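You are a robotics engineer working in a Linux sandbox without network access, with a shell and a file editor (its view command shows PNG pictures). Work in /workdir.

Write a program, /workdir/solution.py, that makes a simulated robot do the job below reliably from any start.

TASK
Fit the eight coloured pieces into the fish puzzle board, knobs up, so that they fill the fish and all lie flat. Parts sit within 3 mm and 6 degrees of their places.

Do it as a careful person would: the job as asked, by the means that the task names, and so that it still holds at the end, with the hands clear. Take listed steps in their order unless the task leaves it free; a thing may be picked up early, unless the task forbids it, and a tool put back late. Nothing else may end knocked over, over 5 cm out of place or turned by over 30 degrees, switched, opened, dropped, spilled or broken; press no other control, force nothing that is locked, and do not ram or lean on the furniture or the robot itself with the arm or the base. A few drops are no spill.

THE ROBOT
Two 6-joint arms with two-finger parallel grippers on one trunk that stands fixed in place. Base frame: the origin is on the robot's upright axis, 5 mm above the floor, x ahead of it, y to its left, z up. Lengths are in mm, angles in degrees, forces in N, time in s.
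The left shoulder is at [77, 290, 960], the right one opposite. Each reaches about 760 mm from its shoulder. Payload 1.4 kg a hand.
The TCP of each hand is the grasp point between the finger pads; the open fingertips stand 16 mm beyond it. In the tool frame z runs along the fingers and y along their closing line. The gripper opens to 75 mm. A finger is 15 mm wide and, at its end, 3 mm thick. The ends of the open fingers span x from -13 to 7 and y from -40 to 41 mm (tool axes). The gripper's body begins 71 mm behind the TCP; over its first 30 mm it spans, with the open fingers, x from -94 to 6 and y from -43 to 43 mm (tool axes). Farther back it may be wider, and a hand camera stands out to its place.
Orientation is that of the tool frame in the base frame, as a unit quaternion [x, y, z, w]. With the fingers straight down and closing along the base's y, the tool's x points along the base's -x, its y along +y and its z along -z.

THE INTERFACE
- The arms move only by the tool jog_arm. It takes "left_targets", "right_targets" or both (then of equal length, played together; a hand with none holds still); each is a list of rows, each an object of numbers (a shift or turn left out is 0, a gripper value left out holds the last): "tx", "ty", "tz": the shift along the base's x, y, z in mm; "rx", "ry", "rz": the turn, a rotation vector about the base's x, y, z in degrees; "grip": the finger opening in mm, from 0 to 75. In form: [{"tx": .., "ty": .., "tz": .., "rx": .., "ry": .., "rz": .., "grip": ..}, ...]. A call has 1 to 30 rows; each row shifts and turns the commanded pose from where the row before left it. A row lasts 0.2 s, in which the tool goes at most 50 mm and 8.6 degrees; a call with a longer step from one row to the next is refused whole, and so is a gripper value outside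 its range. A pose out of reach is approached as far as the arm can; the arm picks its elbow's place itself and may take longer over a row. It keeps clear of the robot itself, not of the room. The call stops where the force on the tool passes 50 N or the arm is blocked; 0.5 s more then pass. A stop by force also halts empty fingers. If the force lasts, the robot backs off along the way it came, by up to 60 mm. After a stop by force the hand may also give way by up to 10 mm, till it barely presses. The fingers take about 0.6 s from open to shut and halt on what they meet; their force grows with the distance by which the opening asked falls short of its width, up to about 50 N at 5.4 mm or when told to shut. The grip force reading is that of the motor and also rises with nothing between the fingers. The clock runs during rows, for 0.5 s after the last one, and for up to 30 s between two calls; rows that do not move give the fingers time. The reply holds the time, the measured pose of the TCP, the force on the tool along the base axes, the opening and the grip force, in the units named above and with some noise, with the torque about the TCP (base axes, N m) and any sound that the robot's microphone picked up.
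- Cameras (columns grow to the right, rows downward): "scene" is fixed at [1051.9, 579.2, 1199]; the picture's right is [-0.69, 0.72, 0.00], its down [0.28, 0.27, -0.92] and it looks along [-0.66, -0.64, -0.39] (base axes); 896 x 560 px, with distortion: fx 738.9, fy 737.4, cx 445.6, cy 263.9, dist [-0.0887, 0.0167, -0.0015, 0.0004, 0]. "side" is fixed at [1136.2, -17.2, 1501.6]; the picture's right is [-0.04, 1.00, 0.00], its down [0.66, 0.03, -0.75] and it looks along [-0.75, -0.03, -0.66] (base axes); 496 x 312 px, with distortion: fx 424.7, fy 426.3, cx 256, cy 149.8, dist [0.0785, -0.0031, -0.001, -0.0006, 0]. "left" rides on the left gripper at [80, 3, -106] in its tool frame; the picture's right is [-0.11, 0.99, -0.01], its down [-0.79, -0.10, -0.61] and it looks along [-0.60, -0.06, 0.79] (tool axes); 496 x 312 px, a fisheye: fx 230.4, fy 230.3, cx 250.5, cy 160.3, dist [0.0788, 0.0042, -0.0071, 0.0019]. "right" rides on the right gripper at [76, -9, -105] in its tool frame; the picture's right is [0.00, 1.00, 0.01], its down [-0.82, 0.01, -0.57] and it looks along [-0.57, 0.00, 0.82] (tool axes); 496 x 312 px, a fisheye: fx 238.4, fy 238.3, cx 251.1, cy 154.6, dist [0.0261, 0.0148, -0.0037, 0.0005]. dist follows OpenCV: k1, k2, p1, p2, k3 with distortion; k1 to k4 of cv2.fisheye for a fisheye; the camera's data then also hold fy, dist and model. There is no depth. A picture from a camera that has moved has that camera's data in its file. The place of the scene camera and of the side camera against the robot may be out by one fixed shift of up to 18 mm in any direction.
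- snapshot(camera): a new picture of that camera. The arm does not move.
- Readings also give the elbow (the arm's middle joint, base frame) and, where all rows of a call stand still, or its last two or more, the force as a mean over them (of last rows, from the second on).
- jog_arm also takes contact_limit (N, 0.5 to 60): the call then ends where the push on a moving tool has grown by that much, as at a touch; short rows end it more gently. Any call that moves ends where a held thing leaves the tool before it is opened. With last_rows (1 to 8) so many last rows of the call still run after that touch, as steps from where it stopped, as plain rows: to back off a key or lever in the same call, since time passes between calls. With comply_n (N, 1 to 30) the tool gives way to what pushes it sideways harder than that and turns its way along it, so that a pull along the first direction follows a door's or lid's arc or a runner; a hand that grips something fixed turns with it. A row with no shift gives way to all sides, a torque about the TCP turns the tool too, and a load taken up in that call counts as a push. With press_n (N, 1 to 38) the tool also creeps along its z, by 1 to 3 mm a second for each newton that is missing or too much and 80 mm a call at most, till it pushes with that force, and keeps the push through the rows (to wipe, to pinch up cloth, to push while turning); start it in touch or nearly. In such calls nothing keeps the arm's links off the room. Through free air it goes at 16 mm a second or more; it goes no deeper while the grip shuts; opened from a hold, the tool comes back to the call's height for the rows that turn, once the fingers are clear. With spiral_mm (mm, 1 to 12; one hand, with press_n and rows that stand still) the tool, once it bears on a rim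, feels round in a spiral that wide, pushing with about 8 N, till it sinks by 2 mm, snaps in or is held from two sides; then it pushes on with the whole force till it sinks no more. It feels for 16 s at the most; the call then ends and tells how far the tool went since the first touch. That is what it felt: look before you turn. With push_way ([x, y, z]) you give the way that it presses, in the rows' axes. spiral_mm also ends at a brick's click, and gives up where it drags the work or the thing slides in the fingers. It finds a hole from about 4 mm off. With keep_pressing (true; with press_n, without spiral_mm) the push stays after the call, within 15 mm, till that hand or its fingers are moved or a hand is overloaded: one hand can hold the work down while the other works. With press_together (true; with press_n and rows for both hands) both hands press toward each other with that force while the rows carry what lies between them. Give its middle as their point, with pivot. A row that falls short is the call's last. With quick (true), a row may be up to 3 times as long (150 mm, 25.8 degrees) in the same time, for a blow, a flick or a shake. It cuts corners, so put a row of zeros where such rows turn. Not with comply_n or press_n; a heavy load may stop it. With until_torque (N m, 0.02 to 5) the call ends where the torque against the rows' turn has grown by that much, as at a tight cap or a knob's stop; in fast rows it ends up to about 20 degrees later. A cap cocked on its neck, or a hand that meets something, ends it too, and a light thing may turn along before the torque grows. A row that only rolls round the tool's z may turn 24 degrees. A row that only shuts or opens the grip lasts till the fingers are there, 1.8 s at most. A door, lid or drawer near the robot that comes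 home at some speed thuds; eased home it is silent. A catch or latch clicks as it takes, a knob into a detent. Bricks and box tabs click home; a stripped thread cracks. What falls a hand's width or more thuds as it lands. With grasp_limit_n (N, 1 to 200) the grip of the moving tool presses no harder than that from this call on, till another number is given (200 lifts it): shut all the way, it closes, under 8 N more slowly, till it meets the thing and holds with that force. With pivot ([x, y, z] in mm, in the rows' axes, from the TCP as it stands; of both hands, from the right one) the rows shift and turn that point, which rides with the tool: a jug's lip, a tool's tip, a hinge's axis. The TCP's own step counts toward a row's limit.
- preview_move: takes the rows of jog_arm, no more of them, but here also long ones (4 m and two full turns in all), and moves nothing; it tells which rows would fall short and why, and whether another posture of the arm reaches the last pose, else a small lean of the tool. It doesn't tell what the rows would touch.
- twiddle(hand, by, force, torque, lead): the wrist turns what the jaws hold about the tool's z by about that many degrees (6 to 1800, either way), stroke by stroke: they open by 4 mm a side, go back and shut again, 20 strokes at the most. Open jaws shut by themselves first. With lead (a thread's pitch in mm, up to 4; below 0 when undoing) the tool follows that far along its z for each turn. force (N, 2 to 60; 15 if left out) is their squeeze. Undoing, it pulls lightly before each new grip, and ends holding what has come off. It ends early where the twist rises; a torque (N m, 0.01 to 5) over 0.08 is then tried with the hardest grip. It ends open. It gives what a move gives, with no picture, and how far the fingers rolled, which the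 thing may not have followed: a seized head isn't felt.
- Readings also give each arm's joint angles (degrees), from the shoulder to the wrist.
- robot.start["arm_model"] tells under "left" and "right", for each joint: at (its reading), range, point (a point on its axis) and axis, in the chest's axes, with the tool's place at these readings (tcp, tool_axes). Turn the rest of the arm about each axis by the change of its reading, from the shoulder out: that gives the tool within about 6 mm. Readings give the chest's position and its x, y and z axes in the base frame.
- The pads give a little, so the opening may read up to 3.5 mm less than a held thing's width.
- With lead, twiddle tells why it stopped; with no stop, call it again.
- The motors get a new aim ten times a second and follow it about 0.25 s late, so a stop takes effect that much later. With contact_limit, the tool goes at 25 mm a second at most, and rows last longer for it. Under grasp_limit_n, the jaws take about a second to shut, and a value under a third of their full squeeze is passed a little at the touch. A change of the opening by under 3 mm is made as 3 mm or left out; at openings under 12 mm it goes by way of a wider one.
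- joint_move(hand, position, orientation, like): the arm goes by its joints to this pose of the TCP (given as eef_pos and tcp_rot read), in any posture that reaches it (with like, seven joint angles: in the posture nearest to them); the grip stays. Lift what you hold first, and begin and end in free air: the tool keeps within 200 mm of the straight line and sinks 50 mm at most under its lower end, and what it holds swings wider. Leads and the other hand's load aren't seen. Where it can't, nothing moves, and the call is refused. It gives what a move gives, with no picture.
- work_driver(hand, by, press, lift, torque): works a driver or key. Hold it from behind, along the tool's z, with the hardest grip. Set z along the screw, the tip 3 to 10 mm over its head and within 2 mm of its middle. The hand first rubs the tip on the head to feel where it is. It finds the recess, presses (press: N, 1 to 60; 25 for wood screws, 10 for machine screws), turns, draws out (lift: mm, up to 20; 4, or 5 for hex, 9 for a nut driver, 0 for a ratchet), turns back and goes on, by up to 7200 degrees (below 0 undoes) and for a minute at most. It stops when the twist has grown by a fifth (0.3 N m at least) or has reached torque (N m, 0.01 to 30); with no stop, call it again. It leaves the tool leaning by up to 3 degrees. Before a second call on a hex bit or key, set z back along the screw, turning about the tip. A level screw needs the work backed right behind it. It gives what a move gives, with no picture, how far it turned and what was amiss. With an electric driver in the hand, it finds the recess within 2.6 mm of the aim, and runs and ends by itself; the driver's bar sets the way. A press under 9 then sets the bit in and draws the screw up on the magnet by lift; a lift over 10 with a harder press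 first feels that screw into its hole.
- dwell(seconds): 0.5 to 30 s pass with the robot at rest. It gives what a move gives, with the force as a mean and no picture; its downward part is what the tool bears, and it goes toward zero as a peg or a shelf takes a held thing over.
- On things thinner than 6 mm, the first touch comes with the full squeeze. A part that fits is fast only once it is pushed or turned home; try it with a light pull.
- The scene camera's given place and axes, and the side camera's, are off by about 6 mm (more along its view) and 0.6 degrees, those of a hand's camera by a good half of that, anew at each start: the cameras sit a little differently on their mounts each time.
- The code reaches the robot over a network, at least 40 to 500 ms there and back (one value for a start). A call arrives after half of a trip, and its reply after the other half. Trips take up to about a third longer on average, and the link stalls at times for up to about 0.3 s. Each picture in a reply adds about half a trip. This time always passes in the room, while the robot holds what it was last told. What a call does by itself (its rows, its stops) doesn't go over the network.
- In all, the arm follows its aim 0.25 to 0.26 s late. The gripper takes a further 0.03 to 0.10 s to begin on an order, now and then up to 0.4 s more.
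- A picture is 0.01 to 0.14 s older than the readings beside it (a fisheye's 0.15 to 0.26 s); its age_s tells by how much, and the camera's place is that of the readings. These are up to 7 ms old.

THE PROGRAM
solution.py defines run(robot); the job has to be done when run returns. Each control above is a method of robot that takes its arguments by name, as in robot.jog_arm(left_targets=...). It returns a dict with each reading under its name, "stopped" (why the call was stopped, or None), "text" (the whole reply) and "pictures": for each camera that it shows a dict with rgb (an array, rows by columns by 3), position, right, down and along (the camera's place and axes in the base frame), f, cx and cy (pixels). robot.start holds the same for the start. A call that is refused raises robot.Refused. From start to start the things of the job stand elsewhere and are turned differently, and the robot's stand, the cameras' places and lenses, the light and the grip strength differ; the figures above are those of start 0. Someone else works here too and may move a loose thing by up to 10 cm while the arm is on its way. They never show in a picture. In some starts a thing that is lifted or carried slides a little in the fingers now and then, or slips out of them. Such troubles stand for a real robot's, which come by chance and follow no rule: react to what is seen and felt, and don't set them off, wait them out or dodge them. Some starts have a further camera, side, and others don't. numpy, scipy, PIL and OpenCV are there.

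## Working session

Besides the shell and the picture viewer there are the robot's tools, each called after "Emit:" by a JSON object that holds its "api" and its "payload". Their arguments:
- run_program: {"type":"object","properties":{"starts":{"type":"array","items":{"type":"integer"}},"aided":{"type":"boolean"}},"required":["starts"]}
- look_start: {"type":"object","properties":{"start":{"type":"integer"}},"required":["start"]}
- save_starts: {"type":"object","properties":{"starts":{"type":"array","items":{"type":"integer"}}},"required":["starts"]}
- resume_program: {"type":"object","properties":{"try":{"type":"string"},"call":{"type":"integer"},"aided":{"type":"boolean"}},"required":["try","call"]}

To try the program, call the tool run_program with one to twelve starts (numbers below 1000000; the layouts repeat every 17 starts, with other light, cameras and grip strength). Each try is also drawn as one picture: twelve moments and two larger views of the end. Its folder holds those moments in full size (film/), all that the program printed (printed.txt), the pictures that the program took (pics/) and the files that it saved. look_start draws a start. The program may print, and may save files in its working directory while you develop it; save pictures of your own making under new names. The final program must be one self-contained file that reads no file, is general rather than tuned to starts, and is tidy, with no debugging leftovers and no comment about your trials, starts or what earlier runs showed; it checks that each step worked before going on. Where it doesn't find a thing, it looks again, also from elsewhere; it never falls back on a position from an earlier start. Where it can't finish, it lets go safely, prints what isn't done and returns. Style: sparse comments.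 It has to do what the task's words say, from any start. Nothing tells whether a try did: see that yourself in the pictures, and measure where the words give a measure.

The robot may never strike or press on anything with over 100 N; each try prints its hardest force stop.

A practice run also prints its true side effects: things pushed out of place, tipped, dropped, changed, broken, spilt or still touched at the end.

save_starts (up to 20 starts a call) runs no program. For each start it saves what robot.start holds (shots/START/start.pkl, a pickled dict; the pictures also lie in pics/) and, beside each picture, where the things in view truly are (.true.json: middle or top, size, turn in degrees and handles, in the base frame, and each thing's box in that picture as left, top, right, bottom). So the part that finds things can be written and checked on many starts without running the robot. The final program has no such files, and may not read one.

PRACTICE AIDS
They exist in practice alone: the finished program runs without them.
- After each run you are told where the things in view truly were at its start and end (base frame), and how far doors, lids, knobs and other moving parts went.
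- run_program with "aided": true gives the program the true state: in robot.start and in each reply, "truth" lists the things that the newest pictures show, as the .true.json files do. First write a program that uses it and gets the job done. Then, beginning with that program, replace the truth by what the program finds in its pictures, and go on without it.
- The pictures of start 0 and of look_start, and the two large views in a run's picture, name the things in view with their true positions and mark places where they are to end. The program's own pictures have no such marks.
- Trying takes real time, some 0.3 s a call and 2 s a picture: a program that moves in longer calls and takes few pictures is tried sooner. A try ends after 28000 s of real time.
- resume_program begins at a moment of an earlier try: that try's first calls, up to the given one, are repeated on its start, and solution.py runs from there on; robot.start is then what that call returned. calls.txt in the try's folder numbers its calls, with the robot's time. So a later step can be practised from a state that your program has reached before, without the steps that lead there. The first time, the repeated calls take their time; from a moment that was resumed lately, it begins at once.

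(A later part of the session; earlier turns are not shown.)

```bash
cd /workdir && cat src/p4.py
```

```text
NEAR_STATIONS = (320, 60, 0), (310, 240, -5), (310, 430, -5)
FAR_STATIONS = (450, 430, 7), (470, 240, 7), (440, 60, 12)

# Points around the fingers, the gripper's body and the hand camera, in the tool's frame.
GRIPPER = np.array([
    (x, side * y, z) for side in (-1, 1) for x, y, z in [
        (-15, 18, -6), (-32, 22, -22), (-52, 30, -43), (-72, 40, -62), (0, 28, -25), (-10, 46, -55), (-96, 46, -69),
        (-96, 0, -69), (-45, 48, -69), (-96, 46, -140), (-45, 55, -170), (74, 22, -86), (102, 22, -100)]])
PAD = np.array([2.0, 0.0, 7.0])
YAWS, LEANS = np.arange(0, 360, 10), np.array([-10, 0, 8, 15, 21, 26, 31, 36, 41, 45])
HOVER, HIGH, WIDE = 45, 215, 32
WRIST, LOWERING, WHOLE_ARM = [3, 4, 5], [1, 3, 4, 5], [0, 1, 2, 3, 4, 5]
TRIES = 6


class Job:
    def __init__(self, robot):
        self.robot = robot
        self.arms = [Arm(robot, "left"), Arm(robot, "right")]
        self.arm = None
        self.table = Table()

    def go_high(self, x, y, lean, yaw=0):
        arm, z = self.arm, self.table.z + HIGH
        arm.drift = np.eye(4)
        arm.follow(arm.route(tool_pose((x, arm.side * y, z), arm.side * yaw, lean), z), grip=None if arm.held else 75)

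    def use(self, arm):
        """Only one arm is over the table at a time; the other waits at its side."""
        if self.arm not in (None, arm):
            self.go_high(260, 420, 5, 25)
        self.arm = arm

    def survey(self, arm, stations):
        self.use(arm)
        for station in stations:
            with suppress(Trouble):
                self.go_high(*station)
                yield arm.look()

    def views_of(self, arm, centre, count, lowest=125):
        """Looks at a point from above, then from postures that differ as much as can be."""
        self.use(arm)
        arm.drift = np.eye(4)
        draws = np.random.default_rng(0).uniform([-250, -300, lowest, -140, -20], [80, 300, 230, 140, 35], (3000, 5))
        draws = draws[draws[:, 2] > np.interp(length(draws[:, :2]), [100, 220], [lowest, 205])]
        poses = np.array([tool_pose(np.r_[centre, self.table.z] + d[:3], *d[3:]) for d in draws])
        q, slack = arm.inverse(poses)
        seen = apply(inv(poses @ arm.mount), np.r_[centre, self.table.z][None])[:, 0]
        bearing = seen[:, :2] / length(seen)[:, None]
        good = (slack > 8) & (length((bearing - [0, -0.15]) / [0.4, 0.2]) < 1) & (seen[:, 2] > 0)
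        good &= (poses[:, 0, 3] > min(300, centre[0])) & (arm.side * poses[:, 1, 3] > -150) & (abs(q[:, 5]) < 1.5)
        q, poses = q[good] * [2, 2, 1, 1, 1, 0.5], poses[good]
        apart = 1e3 - length((poses @ arm.mount)[:, :2, 3] - centre) - length(seen[good])
        for _ in range(min(count, len(q))):
            chosen = apart.argmax()
            apart = np.minimum(apart, length(q - q[chosen]))
            with suppress(Trouble):
                height = arm.tool()[2, 3] if length(arm.tool()[:2, 3] - centre) < 220 else self.table.z + HIGH
                arm.follow(arm.route(poses[chosen], max(poses[chosen, 2, 3], height)), grip=None if arm.held else 75)
                yield arm.look()

    def sightings(self, views):
        """The board as each view shows it, in the camera's frame and at nominal size."""
        table, found = self.table, []
        for view in views:
            place = table.sight_board(view)
            trace('sight', view.arm.hand, None if place is None else place[:3, 3]) #DEV
            if place is not None:
                table.places[BOARD] = flat(*place[:2, 3], table.z, yaw_of(place))
                seen = inv(view.pose) @ place
                seen[:3, 3] /= table.scale
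                found.append((view, seen))
        return found

    def get_bearings(self):
        """Calibrates the arms on the board, then finds the pieces and the room around them."""
        table = self.table
        for arm in self.arms[::-1]:
            arm.settle_aim()
            self.use(arm)
        views = [view for arm in self.arms for view in self.survey(arm, NEAR_STATIONS + FAR_STATIONS)]
        sightings = self.sightings(views[::-1])
        if not sightings:
            raise Trouble("the board is not to be seen")
        table.calibrate(self.arms, sightings, [])
        for _ in range(3):
            closer = [view for arm in self.arms[::-1] for view in self.views_of(arm, table.places[BOARD][:2, 3], 6)]
            sightings += self.sightings(closer)
            own_views = [[view for view in views + closer if view.arm is arm] for arm in self.arms]
            tips = [(own[0], find_fingertips(own)) for own in own_views]
            misfits = table.calibrate(self.arms, sightings, [tip for tip in tips if tip[1] is not None])
            trace('calibrated', table.z, table.scale, table.places[BOARD][:3, 3], misfits) #DEV
            if np.mean(misfits < 12) > 0.7:
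                break
            sightings = sightings[-1:]
        for view in views + closer:
            view.pose = view.arm.tool(view.q) @ view.arm.mount
        for name in PIECES:
            self.spot_piece(name, views)
        table.map_room(views + closer)
        keep(kind='state', errors=[a.errors for a in self.arms], scale=table.scale, z=table.z, places=table.places, heights=table.heights) #DEV

    def spot_piece(self, name, views, near=None):
        """Goes through views until one shows the piece clearly; tells whether it was found."""
        table, best = self.table, (0.5 if name == "white" else 0.68, None)
        for view in views:
            matches = [best, table.find_lying(name, view)]
            if near is not None and matches[1][0] < 0.85:
                share, place = table.find_perched(name, view, near)
                matches.append((share - 0.08, place))
            best = max(matches, key=lambda match: match[0])
            if best[0] > 0.8:
                break
        trace('found', name, best[0], None if best[1] is None else (best[1][:3, 3], tilt_of(best[1]))) #DEV
        if best[1] is not None:
            table.places[name] = best[1]
            table.lost.discard(name)
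        return best[1] is not None

    def locate(self, name):
        """Looks for a piece around where it was last, then all over the table."""
        if name in self.table.places:
            last = self.table.places[name][:2, 3]
            if self.spot_piece(name, self.views_of(self.arms[int(last[1] < 0)], last, 3, 185), last):
                return
        everywhere = (view for arm in self.arms for view in self.survey(arm, NEAR_STATIONS + FAR_STATIONS))
        if not self.spot_piece(name, everywhere):
            raise Trouble(f"the {name} piece is not to be seen")

    def find_board(self):
        """Looks down on the board, which may have been moved. Returns the view, aligned with it."""
        table, centre = self.table, self.table.places[BOARD][:2, 3]
        for view in self.views_of(self.arm if self.arm.held else self.arms[int(centre[1] < 0)], centre, 6):
            place = table.sight_board(view)
            if place is not None:
                table.move_board(place)
                view.pose = table.places[BOARD] @ inv(place) @ view.pose
                return view
        raise Trouble("the board is not to be seen")

    def look_closely(self, name):
        """Judges a piece's seat from near by, from other sides as long as it is unclear."""
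        table, verdict = self.table, None
        poses = shift(z=20) @ table.home(name) @ self.grasps(name)
        costs = np.array([self.stance_costs(arm, name, poses) + (LEANS / 14) ** 2 for arm in self.arms])
        for _ in range(3):
            hand, yaw, lean = np.unravel_index(costs.argmin(), costs.shape)
            if verdict is None and costs.min() < np.inf:
                costs[hand, np.cos(np.radians(YAWS - YAWS[yaw])) > 0.8] = np.inf
                with suppress(Trouble):
                    self.use(self.arms[hand])
                    self.hover_over(poses[yaw, lean], 75)
                    verdict = table.judge_seat(name, self.observe(BOARD, True))
        return verdict

    def inspect(self):
        """Sees which pieces truly sit in the board."""
        table, view = self.table, self.find_board()
        verdicts = {name: table.judge_seat(name, view) for name in PIECES if name in (*table.seated, *table.lost)}
        for name, verdict in verdicts.items():
            if verdict != (name in table.seated):
                table.note_seat(name, self.look_closely(name))

    def grasps(self, name):
        """The tool's poses on a knob for all yaws and leans, in the piece's frame."""
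        poses = np.array([[tool_pose((0, 0, 0), yaw, lean) for lean in LEANS] for yaw in YAWS])
        points = apply(poses, np.array([PAD, (5.5, 0, 16), (-9, 0, 16)]))
        poses[..., :2, 3] = -points[..., 0, :2]
        poses[..., 2, 3] = self.table.shapes[name].top + 2.5 - points[..., 2].min(-1)
        return poses

    def stance_costs(self, arm, name, poses, fine=False):
        """How awkward it is to work in each of some tool poses; infinite where it can't be done."""
        q, slack = arm.inverse(poses)
        points = apply(poses, GRIPPER)
        cost = (np.maximum(22 - slack, 0) / 7) ** 2 + self.table.overlap(points - [0, 0, 3], name) / 3
        cost += (np.maximum(200 - points[..., 0].min(-1), 0) / 35) ** 2
        # A nearly straight elbow is unsteady.
        cost += (np.maximum(75 - np.degrees(q[..., 2]), 0) / (13 if fine else 35)) ** 2
        return np.where((slack > 8) & (arm.inverse(shift(z=25) @ poses)[1] > 5), cost, np.inf)

    def plan(self, name):
        """The next leg of a piece's way home, as (arm, grasp, place to put it down or None for home)."""
        table = self.table
        grasps, spots = self.grasps(name), table.free_spots(name)
        turned = (np.arange(len(YAWS))[:, None] + np.arange(len(YAWS))) % len(YAWS)
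        options, there, onward = [], [], []
        for arm in self.arms:
            take = self.stance_costs(arm, name, table.places[name] @ grasps) + ((LEANS - 8) / 35) ** 2
            put = self.stance_costs(arm, name, table.home(name) @ grasps, True) + (LEANS / 14) ** 2
            for failed in self.failed.get((name, arm), []):
                take += 4 * (np.trace(grasps[..., :3, :3] @ failed[:3, :3].T, axis1=2, axis2=3) > 2.85)
            best = np.unravel_index((take + put).argmin(), take.shape)
            options.append(((take + put)[best], arm, grasps[best], None))
            if len(spots):
                at_spots = self.stance_costs(arm, name, spots[:, None, None] @ grasps)[:, turned]
                there.append(take + at_spots)
                onward.append((at_spots + put).min((2, 3)))
        for arm, cost in zip(self.arms, there):
            cost = cost + np.min(onward, 0)[..., None, None] + 3
            spot, turn, *best = np.unravel_index(cost.argmin(), cost.shape)
            options.append((cost.min(), arm, grasps[tuple(best)], spots[spot] @ flat(0, 0, 0, np.radians(YAWS[turn]))))
        cost, *leg = min(options, key=lambda option: option[0])
        trace('PLAN', name, cost, leg[0].hand, 'lean', -np.degrees(np.arcsin(leg[1][2, 0])), None if leg[2] is None else leg[2][:2, 3]) #DEV
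        if cost == np.inf:
            raise Trouble(f"the {name} piece or its place is out of reach")
        return leg

    def hover_over(self, target, grip=None):
        """Goes to a pose above the target on the lowest way that is clear."""
        arm, table = self.arm, self.table
        arm.drift = np.eye(4)
        points = np.r_[GRIPPER, fingertips(arm.opening)]
        if arm.held:
            points = np.r_[points, apply(arm.in_hand, table.shapes[arm.held].lower[::10])]
        routes = [arm.route(shift(z=HOVER) @ target, table.z + height) for height in (70, 90, 110, 135, 165, 205)]
        risks = [table.overlap(apply(route, points) - [0, 0, 12], arm.held).sum() for route in routes]
        arm.follow(routes[np.argmin(risks + 3 * np.arange(len(routes)))], 25 if arm.held else 40, grip)

    def rise(self, height=HOVER):
        self.arm.straight(shift(z=height) @ self.arm.tool())

    def grips_knob(self):
        return -4.5 < self.arm.opening - 2 * KNOB_RADIUS * self.table.scale < 2

    def track_held(self, view):
        """Finds the held piece in the picture again; it may have slid or swung in the fingers."""
        arm, shapes, name = self.arm, self.table.shapes, self.arm.held
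        if not self.grips_knob():
            raise Trouble(f"the {name} piece is not in the hand")

        def refine(guess, slide, tilt):
            _, places, shares = view.fit(shapes, {name: guess}, {name: doubt(slide, slide, tilt, 3 * slide)}, FIXED,
                                         (7, 5, 3, 2, 2) if slide > 1 else (3, 2, 2))
            return shares[name] - 0.04 * slide - 0.015 * tilt, places[name]

        expected = arm.tool() @ arm.in_hand #DEV
        matches = [refine(arm.tool() @ arm.in_hand, 0.2, 0.2)]
        for swing, tilt in (0, 0.25), (0, 4), (15, 4), (-15, 4), (30, 4), (-30, 4):
            swung = arm.tool() @ shift(*PAD) @ pose((0, np.radians(swing), 0)) @ shift(*-PAD) @ arm.in_hand
            guesses = [swung] + [place for _, place in view.search(shapes[name], swung, 10, 30, 1, 3)]
            matches += [refine(guess, 2, tilt) for guess in guesses]
            share, place = max(matches, key=lambda match: match[0])
            if share > 0.7:
                break
        trace('held', name, round(share, 2), np.argmax([m[0] for m in matches]), untwist(inv(expected) @ place) * [1, 1, 1, 57.3, 57.3, 57.3], arm.opening) #DEV
        if share > 0.4:
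            arm.in_hand = inv(arm.tool()) @ place

    def match(self, view, anchor, guess):
        """Fits the board with its pieces, or a loose piece, and what the hand holds."""
        arm, table = self.arm, self.table
        places, doubts = {anchor: guess}, {anchor: LYING if abs(guess[2, 3] - table.z) + tilt_of(guess) < 1 else doubt(5, 3, 4, 10)}
        if anchor == BOARD:
            places.update({name: guess @ inv(table.places[BOARD]) @ table.places[name] for name in table.seated})
            doubts = {**dict.fromkeys(places, doubt(0.3, 0.001, 0.001, 0.4)), BOARD: FIXED}
        if arm.held:
            places[arm.held], doubts[arm.held] = arm.tool() @ arm.in_hand, doubt(0.15, 0.15, 0.15, 0.3)
        return view.fit(table.shapes, places, doubts, doubt(3, 3, 0.5, 0.5), (6, 4, 3, 2, 2), arm.held)

    def observe(self, anchor, afresh=False):
        """Looks at the board or a loose piece and updates where it, the hand and what that holds are."""
        arm, table, view = self.arm, self.table, self.arm.look()
        fits = [] if afresh else [self.match(view, anchor, table.places[anchor])]
        if afresh or any(fits[0][2][name] < self.clearest[name] - 0.08 for name in (anchor, arm.held) if name):
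            if arm.held:
                self.track_held(view)
            found = view.search(table.shapes[anchor], table.places[anchor], 15, 4 if anchor == BOARD else 15, 1.3, 3)
            fits = [self.match(view, anchor, guess) for guess in [table.places[anchor]] + [f[1] for f in found]]
        camera, places, shares = max(fits, key=lambda fit: fit[2][anchor])
        keep(kind='view', hand=arm.hand, camera=camera, places=places, shares=shares, blind=np.packbits(view.blind), held=arm.held, scale=table.scale, tool=camera @ inv(arm.mount)) #DEV
        correction, view.pose = camera @ inv(view.pose), camera
        if shares[anchor] < 0.5 or not (anchor == BOARD or view.has_colour(anchor, table.shapes[anchor], places[anchor])):
            trace('lost', anchor, shares) #DEV
            raise Trouble(f"lost sight of the {anchor}" + " piece" * (anchor != BOARD))
        self.clearest = {name: max(share, 0 if afresh else self.clearest[name] - 0.02) for name, share in shares.items()}
        arm.drift = correction @ arm.drift
        table.places.update(places)
        if arm.held:
            arm.in_hand = inv(arm.tool()) @ places[arm.held]
        self.sh = shares #DEV
        return view

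    def pick(self, name, grasp):
        arm, table = self.arm, self.table
        self.hover_over(table.places[name] @ grasp, WIDE)
        self.observe(name, True)
        arm.straight(shift(z=2) @ table.places[name] @ grasp)
        for step in range(12):
            self.observe(name, step == 0)
            error = difference(table.places[name] @ grasp @ shift(*PAD), arm.tool() @ shift(*PAD))
            closing = arm.tool()[:3, 1]
            across, between = np.cross(closing, error[:3])[2], closing @ error[:3]
            trace('pick', error * [1, 1, 1, 57.3, 57.3, 57.3], round(self.sh[name], 2), arm.drift[2] @ arm.tool()[:, 3] - arm.tool()[2, 3]) #DEV
            if max(abs(across), abs(between) / 1.5, -error[2]) < 1.3 + 0.15 * step:
                break
            low = error[2] > 1.5
            wanted = arm.correction(error, arm.tool()[:3, 3], LOWERING if error[2] < -1.3 else WRIST)
            arm.nudge(wanted, not low, relief=low * (1 + 0.1 * step))
        else:
            raise Trouble(f"could not bring the fingers to the {name} knob")
        arm.play([arm.q], 0)
        arm.held, arm.in_hand = name, inv(arm.tool()) @ shift(*-closing * between) @ table.places[name]
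        self.track_held(arm.look())
        self.rise()

    def release(self):
        arm = self.arm
        if arm.held:
            self.table.places[arm.held], arm.held = arm.tool() @ arm.in_hand, None
            arm.play([arm.q], 2 * KNOB_RADIUS * self.table.scale + 3)
            arm.grip(WIDE - 6)
        self.rise()

    def put_down(self, spot):
        arm, name = self.arm, self.arm.held
        self.hover_over(spot @ inv(arm.in_hand))
        self.track_held(arm.look())
        arm.straight(shift(z=-2) @ spot @ inv(arm.in_hand), 7)
        self.release()
        self.table.places[name] = spot
        self.observe(name, True)

    def set_aside(self):
        """Puts the held piece down where that is easiest."""
        arm, table = self.arm, self.table
        spots = table.free_spots(arm.held)[:, None] @ np.array([flat(0, 0, 0, yaw) for yaw in np.radians(YAWS)])
        cost = self.stance_costs(arm, arm.held, spots @ inv(arm.in_hand))
        cost += length(spots[..., :2, 3] - arm.tool()[:2, 3]) / 200
        if not np.isfinite(cost).any():
            raise Trouble(f"no room to put the {arm.held} piece down")
        self.put_down(spots.reshape(-1, 4, 4)[cost.argmin()])

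    def steer_in(self, offset):
        """Lowers the held piece between its neighbours, then into the recess. False if it stays on an edge."""
        arm, table, name = self.arm, self.table, self.arm.held
        shape, lowest, presses, drags, last_off = table.shapes[name], np.inf, 0, 0, np.inf
        neighbours = [other for other in table.seated if table.gaps(name, table.home(name), [other]).min() < 5]
        arm.straight(shift(z=(shape.top if neighbours else table.depth) + 5) @ table.home(name) @ inv(arm.in_hand), 7)
        for step in range(36):
            self.observe(BOARD, step == 0)
            place = table.places[name]
            heights = table.heights_over_floor(name, place)
            if heights.mean() < table.depth - 2.3 and heights.max() < table.depth - 0.5:
                return True
            upper = bool(neighbours) and heights.mean() > shape.top - 1.5
            error = difference(offset @ (table.roomiest(name, neighbours) if upper else table.home(name)), place)
            gap = table.gaps(name, inv(offset) @ place, neighbours if upper else [BOARD]).min()
            off = length(error[:2]) + 0.7 * abs(error[5]) * shape.radius
            clear = heights.min() - (shape.top if upper else table.depth)
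            if heights.mean() < lowest - 0.6:
                lowest, presses = heights.mean(), 0
            drags, last_off = (drags + 1) * (abs(off - last_off) < 0.25 * off), np.inf
            trace('ins', error * [1, 1, 1, 57.3, 57.3, 57.3], 'gap %.2f clear %.1f sh %.2f %.2f' % (gap, clear, self.sh[BOARD], self.sh[name]), presses, drags) #DEV

            def turns(joints, sink=0.0):
                return arm.correction(np.r_[error[:2], -sink, error[3:]], place[:3, 3], joints)

            if presses > 3 or drags > 4:
                return False
            if clear > 2.5 and length(error[3:5]) > np.radians(1.5 + 0.1 * step):
                arm.nudge(turns(WHOLE_ARM, max(0, clear - 5)))
            elif off < 0.4 or (gap > 0.25 and off < 1.5):
                presses += clear < 1
                if presses > 2:
                    arm.wiggle(turns(LOWERING, presses))
                else:
                    arm.nudge(turns(LOWERING, max(2, 0.6 * clear)), clear > 1, [1, 1 + 0.2 * (presses > 1), 1, 1, 1, 1])
            elif clear > 3.5:
                arm.nudge(turns(LOWERING, 0.75 * (clear - 2)))
            else:
                touching, last_off = clear < 0.8 or drags > 1, off
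                arm.nudge(turns(WRIST), not touching, 1 + 0.15 * drags, touching * (1 + 0.2 * drags))
        return False

    def insert(self):
        arm, table, name = self.arm, self.table, self.arm.held
        self.hover_over(table.home(name) @ inv(arm.in_hand))
        self.observe(BOARD, True)
        trace('posture', np.degrees(arm.inverse(table.home(name) @ inv(arm.in_hand))[0])) #DEV
        for attempt in range(5):
            if self.steer_in(shift(*0.5 * (attempt > 0) * np.array([np.cos(2.4 * attempt), np.sin(2.4 * attempt)]))):
                break
            self.rise(15)
        else:
            raise Trouble(f"the {name} piece does not go in")
        for step in range(3):
            error = difference(table.home(name), table.places[name])
            trace('in', error * [1, 1, 1, 57.3, 57.3, 57.3]) #DEV
            if length(error[:2]) < 0.6 and abs(error[5]) < np.radians(0.8):
                break
            arm.nudge(arm.correction(error, table.places[name][:3, 3], WRIST), False, 1.1 + 0.3 * step)
            self.observe(BOARD)
        self.release()
        table.note_seat(name, True)
        if not table.judge_seat(name, self.observe(BOARD, True)):
            table.note_seat(name, self.look_closely(name))

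    def fit_piece(self, name):
        if name in self.table.lost:
            self.locate(name)
        for _ in range(4):
            arm, grasp, spot = self.plan(name)
            self.use(arm)
            self.failed.setdefault((name, arm), []).append(grasp)
            self.pick(name, grasp)
            if spot is None:
                return self.insert()
            self.put_down(spot)
            self.failed[name, arm].pop()

    def recover(self, name):
        """Empties the hand after a step has failed, and looks at what a carried piece may have done to the board."""
        arm, table, carried = self.arm, self.table, self.arm.held
        table.lost.add(name)
        if carried and self.grips_knob():
            with suppress(Trouble):
                self.rise(30)
                self.inspect()
                self.set_aside()
        self.release()
        if carried or name in table.seated:
            self.inspect()

    def work(self):
        table, tries, self.failed = self.table, dict.fromkeys(PIECES, 0), {}
        self.get_bearings()

        def waiting():
            return [name for name in PIECES if name not in table.seated and tries[name] < TRIES]

        while waiting():
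            name = min(waiting(), key=lambda name: 2 * tries[name] // TRIES)
            tries[name] += 1
            try:
                self.fit_piece(name)
            except Trouble as trouble:
                print(f"Trying again: {trouble}.")
                trace('TROUBLE', trouble) #DEV
                with suppress(Trouble):
                    self.recover(name)
            if not waiting():
                self.inspect()


def run(robot):
    job = Job(robot)
    try:
        job.work()
    except (Trouble, robot.Refused) as trouble:
        print(f"Giving up: {trouble}.")
    with suppress(Trouble, robot.Refused):
        if job.arm.held:
            job.set_aside()
    with suppress(Trouble, robot.Refused):
        job.use(None)
    missing = [name for name in PIECES if name not in job.table.seated]
    print("Not in the board: " + ", ".join(missing) + "." if missing else "All eight pieces sit flat in the board.")
```

```bash
cd /workdir && cat src/p2.py src/p3.py
```

```text
class Arm:
    """One arm: its kinematics, its calibration and its moves. Poses are true ones, joint angles as read."""

    # Friction: how far a moving joint trails its aim, and the least one-row pulse that shifts a resting one.
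    LAG = np.radians([0.3, 1.1, 0.7, 0.7, 0.6, 0.6])
    BREAKAWAY = np.radians([0.65, 2.1, 1.2, 0.85, 0.9, 1.0])
    PULSE_GAIN = np.array([1.3, 0.9, 1.2, 1.6, 1.7, 1.4])

    def __init__(self, robot, hand):
        self.robot, self.hand = robot, hand
        self.side = 1 if hand == "left" else -1
        start = robot.start
        model, chest, axes = start["arm_model"][hand], np.round(start["chest position"]), np.round(start["chest axes"])
        self.rest = np.radians(model["at"])[JOINTS]
        self.limits = np.radians(model["range"])[JOINTS]
        self.pivots = (np.array(model["point"]) @ axes + chest)[JOINTS]
        self.axes = (np.array(model["axis"]) @ axes)[JOINTS]
        self.axes /= length(self.axes)[:, None]
        turn = Rotation.from_matrix((np.array(model["tool_axes"]) @ axes).T).as_rotvec()
        self.rest_tool = pose(turn, np.array(model["tcp"]) @ axes + chest)
        self.read(start)
        self.aim = self.q
        self.given_mount = inv(self.forward(self.q)) @ camera_pose(start["pictures"][hand])
        self.set_errors(np.zeros(14))
        self.breakaway = np.array([self.BREAKAWAY] * 2)
        self.elbow_trim = np.radians(-0.25)
        self.held = self.in_hand = None

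    def set_errors(self, errors):
        """Joint offsets, the twist of the camera on its bracket, and the sag of shoulder and wrist."""
        self.errors = errors
        self.mount = self.given_mount @ twist(errors[6:12])
        self.drift = np.eye(4)

    def offsets(self, q):
        loads = np.sin(np.stack([q[..., 1], q[..., 1:4].sum(-1)], -1))
        return self.errors[:6] + (loads * self.errors[12:]) @ np.eye(6)[[1, 3]]

    def chain(self, q):
        T, pivots, axes = np.eye(4), [], []
        for pivot, axis, angle in zip(self.pivots, self.axes, q - self.rest):
            pivots.append(T[:3, :3] @ pivot + T[:3, 3])
            axes.append(T[:3, :3] @ axis)
            T = T @ pose(axis * angle)
            T[:3, 3] = pivots[-1] - T[:3, :3] @ pivot
        return T @ self.rest_tool, np.array(pivots), np.array(axes)

    def forward(self, q):
        return self.chain(q)[0]

    def jacobian(self, q):
        T, pivots, axes = self.chain(q)
        return np.r_[np.cross(axes, T[:3, 3] - pivots).T, axes.T]

    def inverse(self, T):
        """Joint angles for one pose or many, and the slack: degrees to a joint's end or mm to full reach."""
        tool, pivots, _ = self.chain(np.zeros(6))
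        base, wrist = pivots[0], np.array([pivots[5, 0], pivots[0, 1], pivots[5, 2]])
        upper, fore, link = ((b - a) @ [1j, 0, 1] for a, b in zip(pivots[1:4], [*pivots[2:4], wrist]))
        x, y, z = np.moveaxis(apply(T @ inv(tool), wrist[None])[..., 0, :] - base, -1, 0)
        swing = np.arctan2(y, x)
        c, s = np.cos(swing)[..., None], np.sin(swing)[..., None]
        ahead, across = c * T[..., 0, :3] + s * T[..., 1, :3], c * T[..., 1, :3] - s * T[..., 0, :3]
        pitch = np.arctan2(ahead[..., 2], T[..., 2, 2]) % (2 * np.pi)
        # In the arm's plane a point is a complex number: up + 1j * ahead.
        span = z + 1j * np.hypot(x, y) - (pivots[1] - base) @ [1j, 0, 1] - link * np.exp(1j * pitch)
        cosine = (abs(span) ** 2 - abs(upper) ** 2 - abs(fore) ** 2) / (2 * abs(upper * fore))
        elbow = np.arccos(np.clip(cosine, -1, 1)) - np.angle(fore / upper)
        shoulder = np.angle(span / (upper + fore * np.exp(1j * elbow)))
        tip = np.pi / 2 + self.side * np.arcsin(np.clip(across[..., 2], -1, 1))
        roll = -self.side * np.arctan2(across[..., 0], across[..., 1])
        q = np.stack([-self.side * swing, shoulder, elbow, pitch - shoulder - elbow, tip, roll], -1)
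        q = q - self.offsets(q)
        slack = np.minimum(q - self.limits[:, 0], self.limits[:, 1] - q).min(-1)
        return q, np.minimum(np.degrees(slack), abs(upper) + abs(fore) - abs(span))

    def tool(self, q=None):
        q = self.q if q is None else q
        return self.drift @ self.forward(q + self.offsets(q))

    def read(self, reply):
        q = np.radians(reply[self.hand + "_joint angles"])[JOINTS]
        J = self.jacobian(q)[:3]
        miss = np.array(reply[self.hand + "_eef_pos"]) - self.forward(q)[:3, 3]
        self.q = q + J.T @ np.linalg.solve(J @ J.T + 2e4 * np.eye(3), miss)
        self.opening = reply[self.hand + "_grip_width"]

    def settle_aim(self):
        """Gives the arm an aim that is known, which it isn't at the start and after a stop."""
        self.aim = self.within_limits(self.q)
        T = self.forward(self.aim)
        with suppress(self.robot.Refused):
            self.read(self.robot.joint_move(
                hand=self.hand, position=T[:3, 3].tolist(), like=np.insert(np.degrees(self.aim), 2, 0).tolist(),
                orientation=Rotation.from_matrix(T[:3, :3]).as_quat().tolist()))

    def within_limits(self, q):
        return np.clip(q, *(self.limits + np.radians([3.2, -3.2])).T)

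    def row(self, before, after):
        return difference(self.forward(after), self.forward(before)) * np.repeat([1, 180 / np.pi], 3)

    def play(self, path, grip=None):
        """Runs through joint angles, one row each unless that is too long a step."""
        aims = [self.aim]
        for q in self.within_limits(path):
            step = self.row(aims[-1], q)
            aims += list(np.linspace(aims[-1], q, int(max(length(step[:3]) / 46, length(step[3:]) / 8.2)) + 2)[1:])
        keys = "tx", "ty", "tz", "rx", "ry", "rz"
        rows = [dict(zip(keys, self.row(a, b).tolist())) for a, b in zip(aims, aims[1:])]
        if grip is not None:
            rows[0]["grip"] = float(grip)
        for first in range(0, len(rows), 30):
            reply = self.robot.jog_arm(**{self.hand + "_targets": rows[first : first + 30]})
            self.read(reply)
            if reply["stopped"] or "out of reach" in reply["text"]:
                trace('STOP', reply['text'][-400:]) #DEV
                self.settle_aim()
                raise Trouble(f"the {self.hand} arm stopped: {reply['stopped'] or 'out of reach'}")
        self.aim = aims[-1]

    def joints_for(self, T):
        q, slack = self.inverse(inv(self.drift) @ T)
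        if slack < 3.2:
            raise Trouble(f"out of the {self.hand} arm's reach")
        return q

    def drawn_in(self, T):
        """A pose moved towards the shoulder as far as is needed to reach it."""
        out = (T[:3, 3] - self.pivots[0]) * [1, 1, 0]
        poses = np.repeat(T[None], 100, 0)
        poses[:, :3, 3] -= np.outer(np.arange(0, 200, 2), out / length(out))
        return poses[(self.inverse(inv(self.drift) @ poses)[1] > 4).argmax()]

    def paced(self, points, stride):
        """Rows along a polyline of joint angles, eased at both ends; stride is the longest row in mm."""
        points = np.array([self.q, *points])
        steps = [self.jacobian((a + b) / 2) @ (b - a) for a, b in zip(points, points[1:])]
        effort = np.cumsum([0] + [max(length(s[:3]) / stride, length(s[3:]) / np.radians(6.5), 1e-6) for s in steps])
        eased = effort[-1] * (1 - np.cos(np.linspace(0, np.pi, int(1.6 * effort[-1]) + 3)[1:])) / 2
        return np.array([np.interp(eased, effort, joint) for joint in points.T]).T

    def route(self, target, height):
        """Poses that rise to a height, swing round the shoulder and come down on the target."""
        ends = []
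        for T in self.tool(), target:
            x, y, z = T[:3, 3] - self.pivots[0] * [1, 1, 0]
            angles = Rotation.from_matrix((flat(0, 0, 0, -np.arctan2(y, x)) @ T @ pose((0, np.pi, 0)))[:3, :3])
            ends.append(np.array([np.arctan2(y, x), np.hypot(x, y), z, *angles.as_euler("ZYX")]))
        raised = [np.r_[end[:2], max(end[2], height), end[3:]] for end in ends]
        legs = np.linspace(ends[0], raised[0], 5), np.linspace(*raised, 16), np.linspace(raised[1], ends[1], 5)
        poses = []
        for swing, out, z, *angles in np.concatenate([leg[1:] for leg in legs]):
            held_out = pose(Rotation.from_euler("ZYX", angles).as_rotvec(), (out, 0, z)) @ pose((0, np.pi, 0))
            poses.append(self.drawn_in(flat(*self.pivots[0, :2], 0, swing) @ held_out))
        return np.array(poses)

    def follow(self, poses, stride=40, grip=None):
        """Moves through poses, aiming ahead by what friction holds back."""
        path = self.paced([self.joints_for(T) for T in poses], stride)
        lead, rows = np.zeros(6), []
        for before, q in zip([self.q, *path], path):
            lead = np.clip(lead + 4 * (q - before), -self.LAG, self.LAG)
            rows.append(q + lead)
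        self.play(rows, grip)

    def straight(self, target, stride=10):
        here = self.tool()
        steps = np.linspace(0, untwist(inv(here) @ target), 5)[1:]
        self.follow([self.drawn_in(here @ twist(step)) for step in steps], stride)

    def correction(self, error, point, joints):
        """The turns of some joints that best remove a pose error at a point."""
        J = self.jacobian(self.q)
        J[:3] += np.cross(J[3:].T, point - self.tool()[:3, 3]).T
        weight = np.array([1, 1, 1 in joints, 20 * (0 in joints), 20 * (0 in joints), 50])
        wanted = np.zeros(6)
        wanted[joints] = np.linalg.lstsq(J[:, joints] * weight[:, None], error * weight, rcond=None)[0]
        wanted *= min(1, np.radians(1.5) / (np.abs(wanted).max() + 1e-9))
        return wanted * (np.abs(wanted) * length(J.T * weight) > 0.15)

    def nudge(self, wanted, free=True, boost=1.0, relief=0.0):
        """Turns joints a little by a short pulse, while friction keeps the others still. Learns from free moves.

        Relief (degrees) makes the shoulder pull upward meanwhile, so that the tool doesn't drag.
        """
        way, before = np.sign(wanted), self.q
        which = (way > 0).astype(int), np.arange(6)
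        rest = before + [0, -np.radians(relief), self.elbow_trim, 0, 0, 0]
        self.play([rest, rest + way * self.breakaway[which] * boost + wanted * self.PULSE_GAIN, rest + wanted])
        keep(kind='nudge', hand=self.hand, q=before, wanted=wanted, got=self.q - before, A=self.breakaway[which] * boost, learn=free, trim=self.elbow_trim, relief=relief) #DEV
        if free:
            short = np.clip(before + wanted - self.q, -0.006, 0.006)
            self.breakaway[which] += 0.4 * way * short * self.PULSE_GAIN
            self.breakaway = np.clip(self.breakaway, 0.5 * self.BREAKAWAY, 1.6 * self.BREAKAWAY)
            self.elbow_trim = np.clip(self.elbow_trim + 0.4 * short[2], -0.015, 0.01)

    def wiggle(self, wanted):
        """Bears down lightly while the wrist circles about where it is wanted."""
        centre = self.q + wanted + [0, np.radians(1.3), self.elbow_trim, 0, 0, 0]
        phases = np.arange(10) * 1.3
        circle = np.c_[np.zeros((10, 3)), np.cos(phases), 1.2 * np.sin(phases), 1.4 * np.sin(1.7 * phases)]
        sizes = np.radians(np.interp(np.arange(10), [0, 5, 9], [0.9, 1.7, 0.9]))
        self.play([self.q, *(centre + circle * sizes[:, None]), self.q + wanted])

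    def grip(self, opening):
        self.play([self.aim], opening)

    def look(self):
        view = View(self.robot.snapshot(camera=self.hand)["pictures"][self.hand])
        view.arm, view.q, view.pose = self, self.q, self.tool() @ self.mount
        view.cover_gripper(self.mount, self.opening)
        return view


def fingertips(opening):
    return (FINGERTIP + [0, opening / 2, 0]) * [[1, -1, 1], [1, 1, 1]]


def find_fingertips(views):
    """The pixels of both fingertips: the fingers stay dark while the background changes. None if unclear."""
    arm, zoom = views[0].arm, 4
    light = np.max([view.image.mean(2) for view in views], 0)
    light = cv2.resize(light, None, fx=zoom, fy=zoom, interpolation=cv2.INTER_CUBIC)
    found = []
    for tip in fingertips(arm.opening):
        inner = tip + [-8, 6 * np.sign(tip[1]), -45]
        expected, inner = (views[0].project(apply(inv(arm.mount), np.array([tip, inner]))) + 0.5) * zoom - 0.5
        near = cv2.circle(np.zeros(light.shape, np.uint8), np.rint(expected).astype(int), 30 * zoom, 1, -1) > 0
        dark, bright = np.percentile(light[near], [2, 50])
        _, blobs, stats, _ = cv2.connectedComponentsWithStats((near & (light < (dark + bright) / 2)).astype(np.uint8))
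        if len(stats) < 2 or bright < dark + 30:
            return None
        finger = np.argwhere(blobs == 1 + stats[1:, cv2.CC_STAT_AREA].argmax())[:, ::-1]
        out = finger @ (expected - inner) / length(expected - inner)
        found.append((finger[out > out.max() - 1.5 * zoom].mean(0) + 0.5) / zoom - 0.5)
    return np.array(found)


class Table:
    """What is known of the work: the parts' size and places, and the room around them."""

    CELL = 8
    CORNER = np.array([120, -760])
    CELLS = np.dstack(np.meshgrid(np.arange(95), np.arange(190))) * CELL + CORNER

    def __init__(self):
        self.z = TABLE_GUESS
        self.places = {}
        self.seated, self.lost = [], set(PIECES)
        self.work_area = np.zeros(self.CELLS.shape[:2], np.uint8)
        self.heights = np.full(self.work_area.shape, 170.0)
        self.set_scale(1.0)

    def set_scale(self, scale):
        self.scale, self.depth = scale, (BOARD_TOP - FLOOR) * scale
        self.shapes = {name: Shape(name, scale) for name in (BOARD, *PIECES)}

    def home(self, name):
        return self.places[BOARD] @ self.shapes[name].home

    def sight_board(self, view):
        """The board's pose as one picture shows it, wherever it lies; None if it doesn't show."""
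        shape, tries = self.shapes[BOARD], [(shift(450, 0, self.z), 420, 180, 5)]
        if BOARD in self.places:
            tries.insert(0, (self.places[BOARD], 70, 12, 3))
        for guess, reach, turn, cell in tries:
            for _, place in view.search(shape, guess, reach, turn, cell, 3):
                for reaches in (12, 10, 8, 6, 4), (6, 4, 3, 2, 2):
                    _, places, shares = view.fit(self.shapes, {BOARD: place}, {BOARD: FREE}, FIXED, reaches)
                    place = places[BOARD]
                if shares[BOARD] > 0.8:
                    return place
        return None

    def calibrate(self, arms, sightings, tips):
        """Solves for the arms' errors, the table's height and the parts' size. Returns each sighting's misfit."""
        board = self.places[BOARD]
        first = np.r_[board[:2, 3], TABLE_GUESS, yaw_of(board), 1.0, np.radians(([0] * 12 + [0.4, 0.8]) * 2)]
        arm_spread = np.r_[np.radians([1.5, 1, 1.5, 2.5, 2.5, 3]), doubt(3, 3, 0.4, 0.4), np.radians([0.3, 0.8])]
        spread = np.r_[100, 100, 20, 1, 0.05, arm_spread, arm_spread]
        whitening = []
        for view, seen in sightings:
            J = view.arm.jacobian(view.q)
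            J[:3] += np.cross(J[3:].T, board[:3, 3] - view.arm.tool(view.q)[:3, 3]).T
            blur = doubt(0.4, 0.4, 0.15, 0.1) * max(1, length(seen[:3, 3]) / 280) ** 2
            whitening.append(inv(np.linalg.cholesky(J @ J.T * np.radians(0.15) ** 2 + np.diag(blur**2))))

        def misfits(x):
            x = first + x * spread
            for arm, errors in zip(arms, x[5:].reshape(2, -1)):
                arm.set_errors(errors)
            grow = np.diag([x[4]] * 3 + [1])
            return np.array([
                white @ difference(view.arm.tool(view.q) @ view.arm.mount @ grow @ seen @ inv(grow), flat(*x[:4]))
                for white, (view, seen) in zip(whitening, sightings)])

        def residuals(x):
            parts = [x, misfits(x).ravel()]
            for view, uv in tips:
                expected = view.project(apply(inv(view.arm.mount), fingertips(view.arm.opening)))
                parts.append((expected - uv).ravel() / 0.5)
            return np.concatenate(parts)

        x = least_squares(residuals, np.zeros(len(first)), loss="soft_l1", f_scale=2, max_nfev=25, ftol=1e-4).x
        solved = first + x * spread
        self.places[BOARD], self.z = flat(*solved[:4]), solved[2]
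        self.set_scale(solved[4])
        return length(misfits(x))

    def find_piece(self, name, view, planes, reach, spread):
        """The best match for a piece that lies about in one of some planes, as (share of its edges, place)."""
        shape, best = self.shapes[name], (0.0, None)
        found = [match for plane in planes for match in view.search(shape, plane, reach, 180, 2, 12)]
        found = [match for match in found if match[0] > 0.2 and view.has_colour(name, shape, match[1])]
        for _, place in sorted(found, key=lambda match: -match[0])[:12]:
            _, places, shares = view.fit(self.shapes, {name: place}, {name: spread}, FIXED, (5, 4, 3, 2, 2))
            if shares[name] > best[0] and self.has_room(places[name]):
                best = shares[name], places[name]
        return best

    def find_lying(self, name, view):
        below = view.pose[:2, 3] + view.pose[:2, 2] * (view.pose[2, 3] - self.z) * 0.8
        share, place = self.find_piece(name, view, [shift(*below, self.z)], 220, doubt(5, 0.5, 0.3, 10))
        return share, None if place is None else flat(*place[:2, 3], self.z, yaw_of(place))

    def find_perched(self, name, view, near):
        """Looks for a piece that lies on the board or leans on something."""
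        tilts = [(0, 0, 0)] + [(t * np.cos(a), t * np.sin(a), 0) for t in (0.2, 0.42) for a in np.arange(8) * np.pi / 4]
        return self.find_piece(name, view, [pose(tilt, (*near, self.z + 18)) for tilt in tilts], 90, doubt(6, 8, 8, 10))

    def has_room(self, place):
        """Whether a piece can be there: on the table before the robot, and not within the board's body."""
        x, y, z = (inv(self.places[BOARD]) @ place)[:3, 3]
        beside = cv2.pointPolygonTest(self.shapes[BOARD].corners.astype(np.float32), (x, y), False) < 0
        return 150 < place[0, 3] < 780 and abs(place[1, 3]) < 700 and z > (-8 if beside else 8)

    def heights_over_floor(self, name, place):
        return apply(inv(self.home(name)) @ place, self.shapes[name].lower)[:, 2]

    def judge_seat(self, name, view):
        """Whether a piece lies flat in its place, or None if the picture doesn't tell."""
        shape, home, best = self.shapes[name], self.home(name), (0.0, None)
        if view.colour_at(apply(home, shape.face)) is None:
            return None
        if not view.has_colour(name, shape, home):
            trace('seat', name, 'colour', view.colour_at(apply(home, shape.face)), view.colour_at(apply(home, shape.knob))) #DEV
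            return False
        known = {other: self.places[other] for other in (BOARD, *self.seated)}
        doubts = {**dict.fromkeys(known, doubt(0.5, 0.001, 0.001, 0.7)), BOARD: FIXED, name: doubt(1.5, 1.5, 2, 2)}
        for guess, reaches in (home, (3, 2, 2, 2)), (shift(z=4) @ home, (5, 4, 3, 2, 2)):
            _, places, shares = view.fit(self.shapes, {**known, name: guess}, doubts, doubt(1, 1, 0.2, 0.2), reaches)
            if shares[name] > max(best[0] + 0.05, 0.6):
                best = shares[name], places[name]
        if best[1] is None:
            trace('seat', name, 'unclear') #DEV
            return None
        off, highest = inv(home) @ best[1], self.heights_over_floor(name, best[1]).max()
        trace('seat', name, best[0], untwist(off) * [1, 1, 1, 57.3, 57.3, 57.3], highest) #DEV
        excess = max(length(off[:2, 3]) / 3, abs(yaw_of(off)) / np.radians(6), highest / (0.5 * self.depth))
        return True if excess < 1 else False if excess > 1.4 else None

    def note_seat(self, name, verdict):
        if verdict and name not in self.seated:
            off = np.eye(4) if name in self.lost else inv(self.home(name)) @ self.places[name]
            self.places[name] = self.home(name) @ flat(*off[:2, 3], 0, yaw_of(off))
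            self.seated.append(name)
        elif verdict is False and name in self.seated:
            self.seated.remove(name)
            self.lost.add(name)
        self.lost -= set(self.seated)

    def move_board(self, place):
        change = flat(*place[:2, 3], self.z, yaw_of(place)) @ inv(self.places[BOARD])
        for name in BOARD, *self.seated:
            self.places[name] = change @ self.places[name]

    def footprint(self, name):
        outline = (apply(self.places[name], self.shapes[name].corners @ np.eye(2, 3))[:, :2] - self.CORNER) / self.CELL
        return cv2.fillPoly(np.zeros(self.work_area.shape, np.uint8), [np.rint(outline).astype(np.int32)], 1)

    def map_room(self, views):
        """Bounds the height of everything else: the air is free wherever the pale table shows through it."""
        levels = np.arange(0, 171, 10)
        free = np.zeros((len(levels), *self.work_area.shape), bool)
        for view in views:
            lit = view.image[(view.blind == 0) & (view.image.min(2) >= np.percentile(view.image.min(2), 80))]
            balanced = view.image / np.median(lit, 0)
            pale = ((balanced.min(2) > 0.76 * balanced.max(2)) & (balanced.min(2) > 0.33)).astype(np.uint8)
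            for name, place in self.places.items():
                shape = self.shapes[name]
                uv = view.pixels(apply(place, np.r_[shape.upper, shape.lower, [[0, 0, shape.knob_top or 0]]]))
                hull = cv2.convexHull(np.rint(uv).astype(np.int32))
                cv2.polylines(cv2.fillConvexPoly(pale, hull, 1), [hull], True, 1, 7)
            pale = cv2.morphologyEx(pale, cv2.MORPH_OPEN, disc(1))
            pale = cv2.morphologyEx(pale, cv2.MORPH_CLOSE, disc(4)) > view.blind
            for layer, level in zip(free, levels):
                layer |= lookup(pale, view.pixels(self.CELLS @ np.eye(2, 3) + [0, 0, self.z + level]))
        free[-1] = True
        heights = cv2.morphologyEx(levels[free.argmax(0)].astype(np.uint8), cv2.MORPH_OPEN, disc(2))
        covered = np.argwhere(sum(map(self.footprint, self.places)))[:, ::-1].astype(np.int32)
        heights[:, : covered[:, 0].min()] = 0
        cv2.fillConvexPoly(self.work_area, cv2.convexHull(covered), 1)
        self.heights = cv2.GaussianBlur(cv2.dilate(heights, disc(1)).astype(float), (0, 0), 0.8)

    def overlap(self, points, skip):
        """How deep the deepest of some points may lie in anything but the part to skip."""
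        heights = self.heights.copy()
        for name, place in self.places.items():
            shape, level = self.shapes[name], place[2, 3] - self.z
            if name != skip:
                heights = np.maximum(heights, self.footprint(name) * (level + shape.top))
                if shape.knob_top:
                    heights = np.maximum(heights, (length(self.CELLS - place[:2, 3]) < 12) * (level + shape.knob_top))
        below = lookup(heights, (points[..., :2] - self.CORNER) / self.CELL)
        return np.maximum(below + self.z - points[..., 2], 0).max(-1)

    def free_spots(self, name):
        """Places on the table where a piece can lie at any turn."""
        taken = (self.heights > 5) | (cv2.dilate(self.work_area, disc(5)) == 0)
        for other in self.places.keys() - {name}:
            taken |= self.footprint(other) > 0
        room = cv2.distanceTransform((~taken).astype(np.uint8), cv2.DIST_L2, 5) * self.CELL
        cells = self.CELLS[::3, ::3][room[::3, ::3] > self.shapes[name].radius + 14]
        return np.array([shift(*cell, self.z) for cell in cells]).reshape(-1, 4, 4)

    def gaps(self, name, place, others):
        """The distances, seen from above, between the outline of a piece and other parts."""
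        shape, gaps = self.shapes[name], []
        for other in others:
            relative = inv(self.places[other]) @ place
            relative = flat(*relative[:3, 3], yaw_of(relative))
            gaps.append(self.shapes[other].smooth_distance(apply(relative, shape.lower)[:, :2]))
        return np.min(gaps, 0)

    def roomiest(self, name, others):
        """The pose near a piece's home that keeps it farthest from other parts."""
        home = self.home(name)

        def tightness(x):
            gaps = self.gaps(name, home @ flat(x[0], x[1], 0, x[2] / 40), others)
            return 0.15 * np.log(np.exp(-gaps / 0.15).sum()) + 0.1 * x @ x

        x = minimize(tightness, np.zeros(3), method="L-BFGS-B", options={"eps": 0.01, "maxiter": 12}).x
        return home @ flat(x[0], x[1], 0, x[2] / 40)
```

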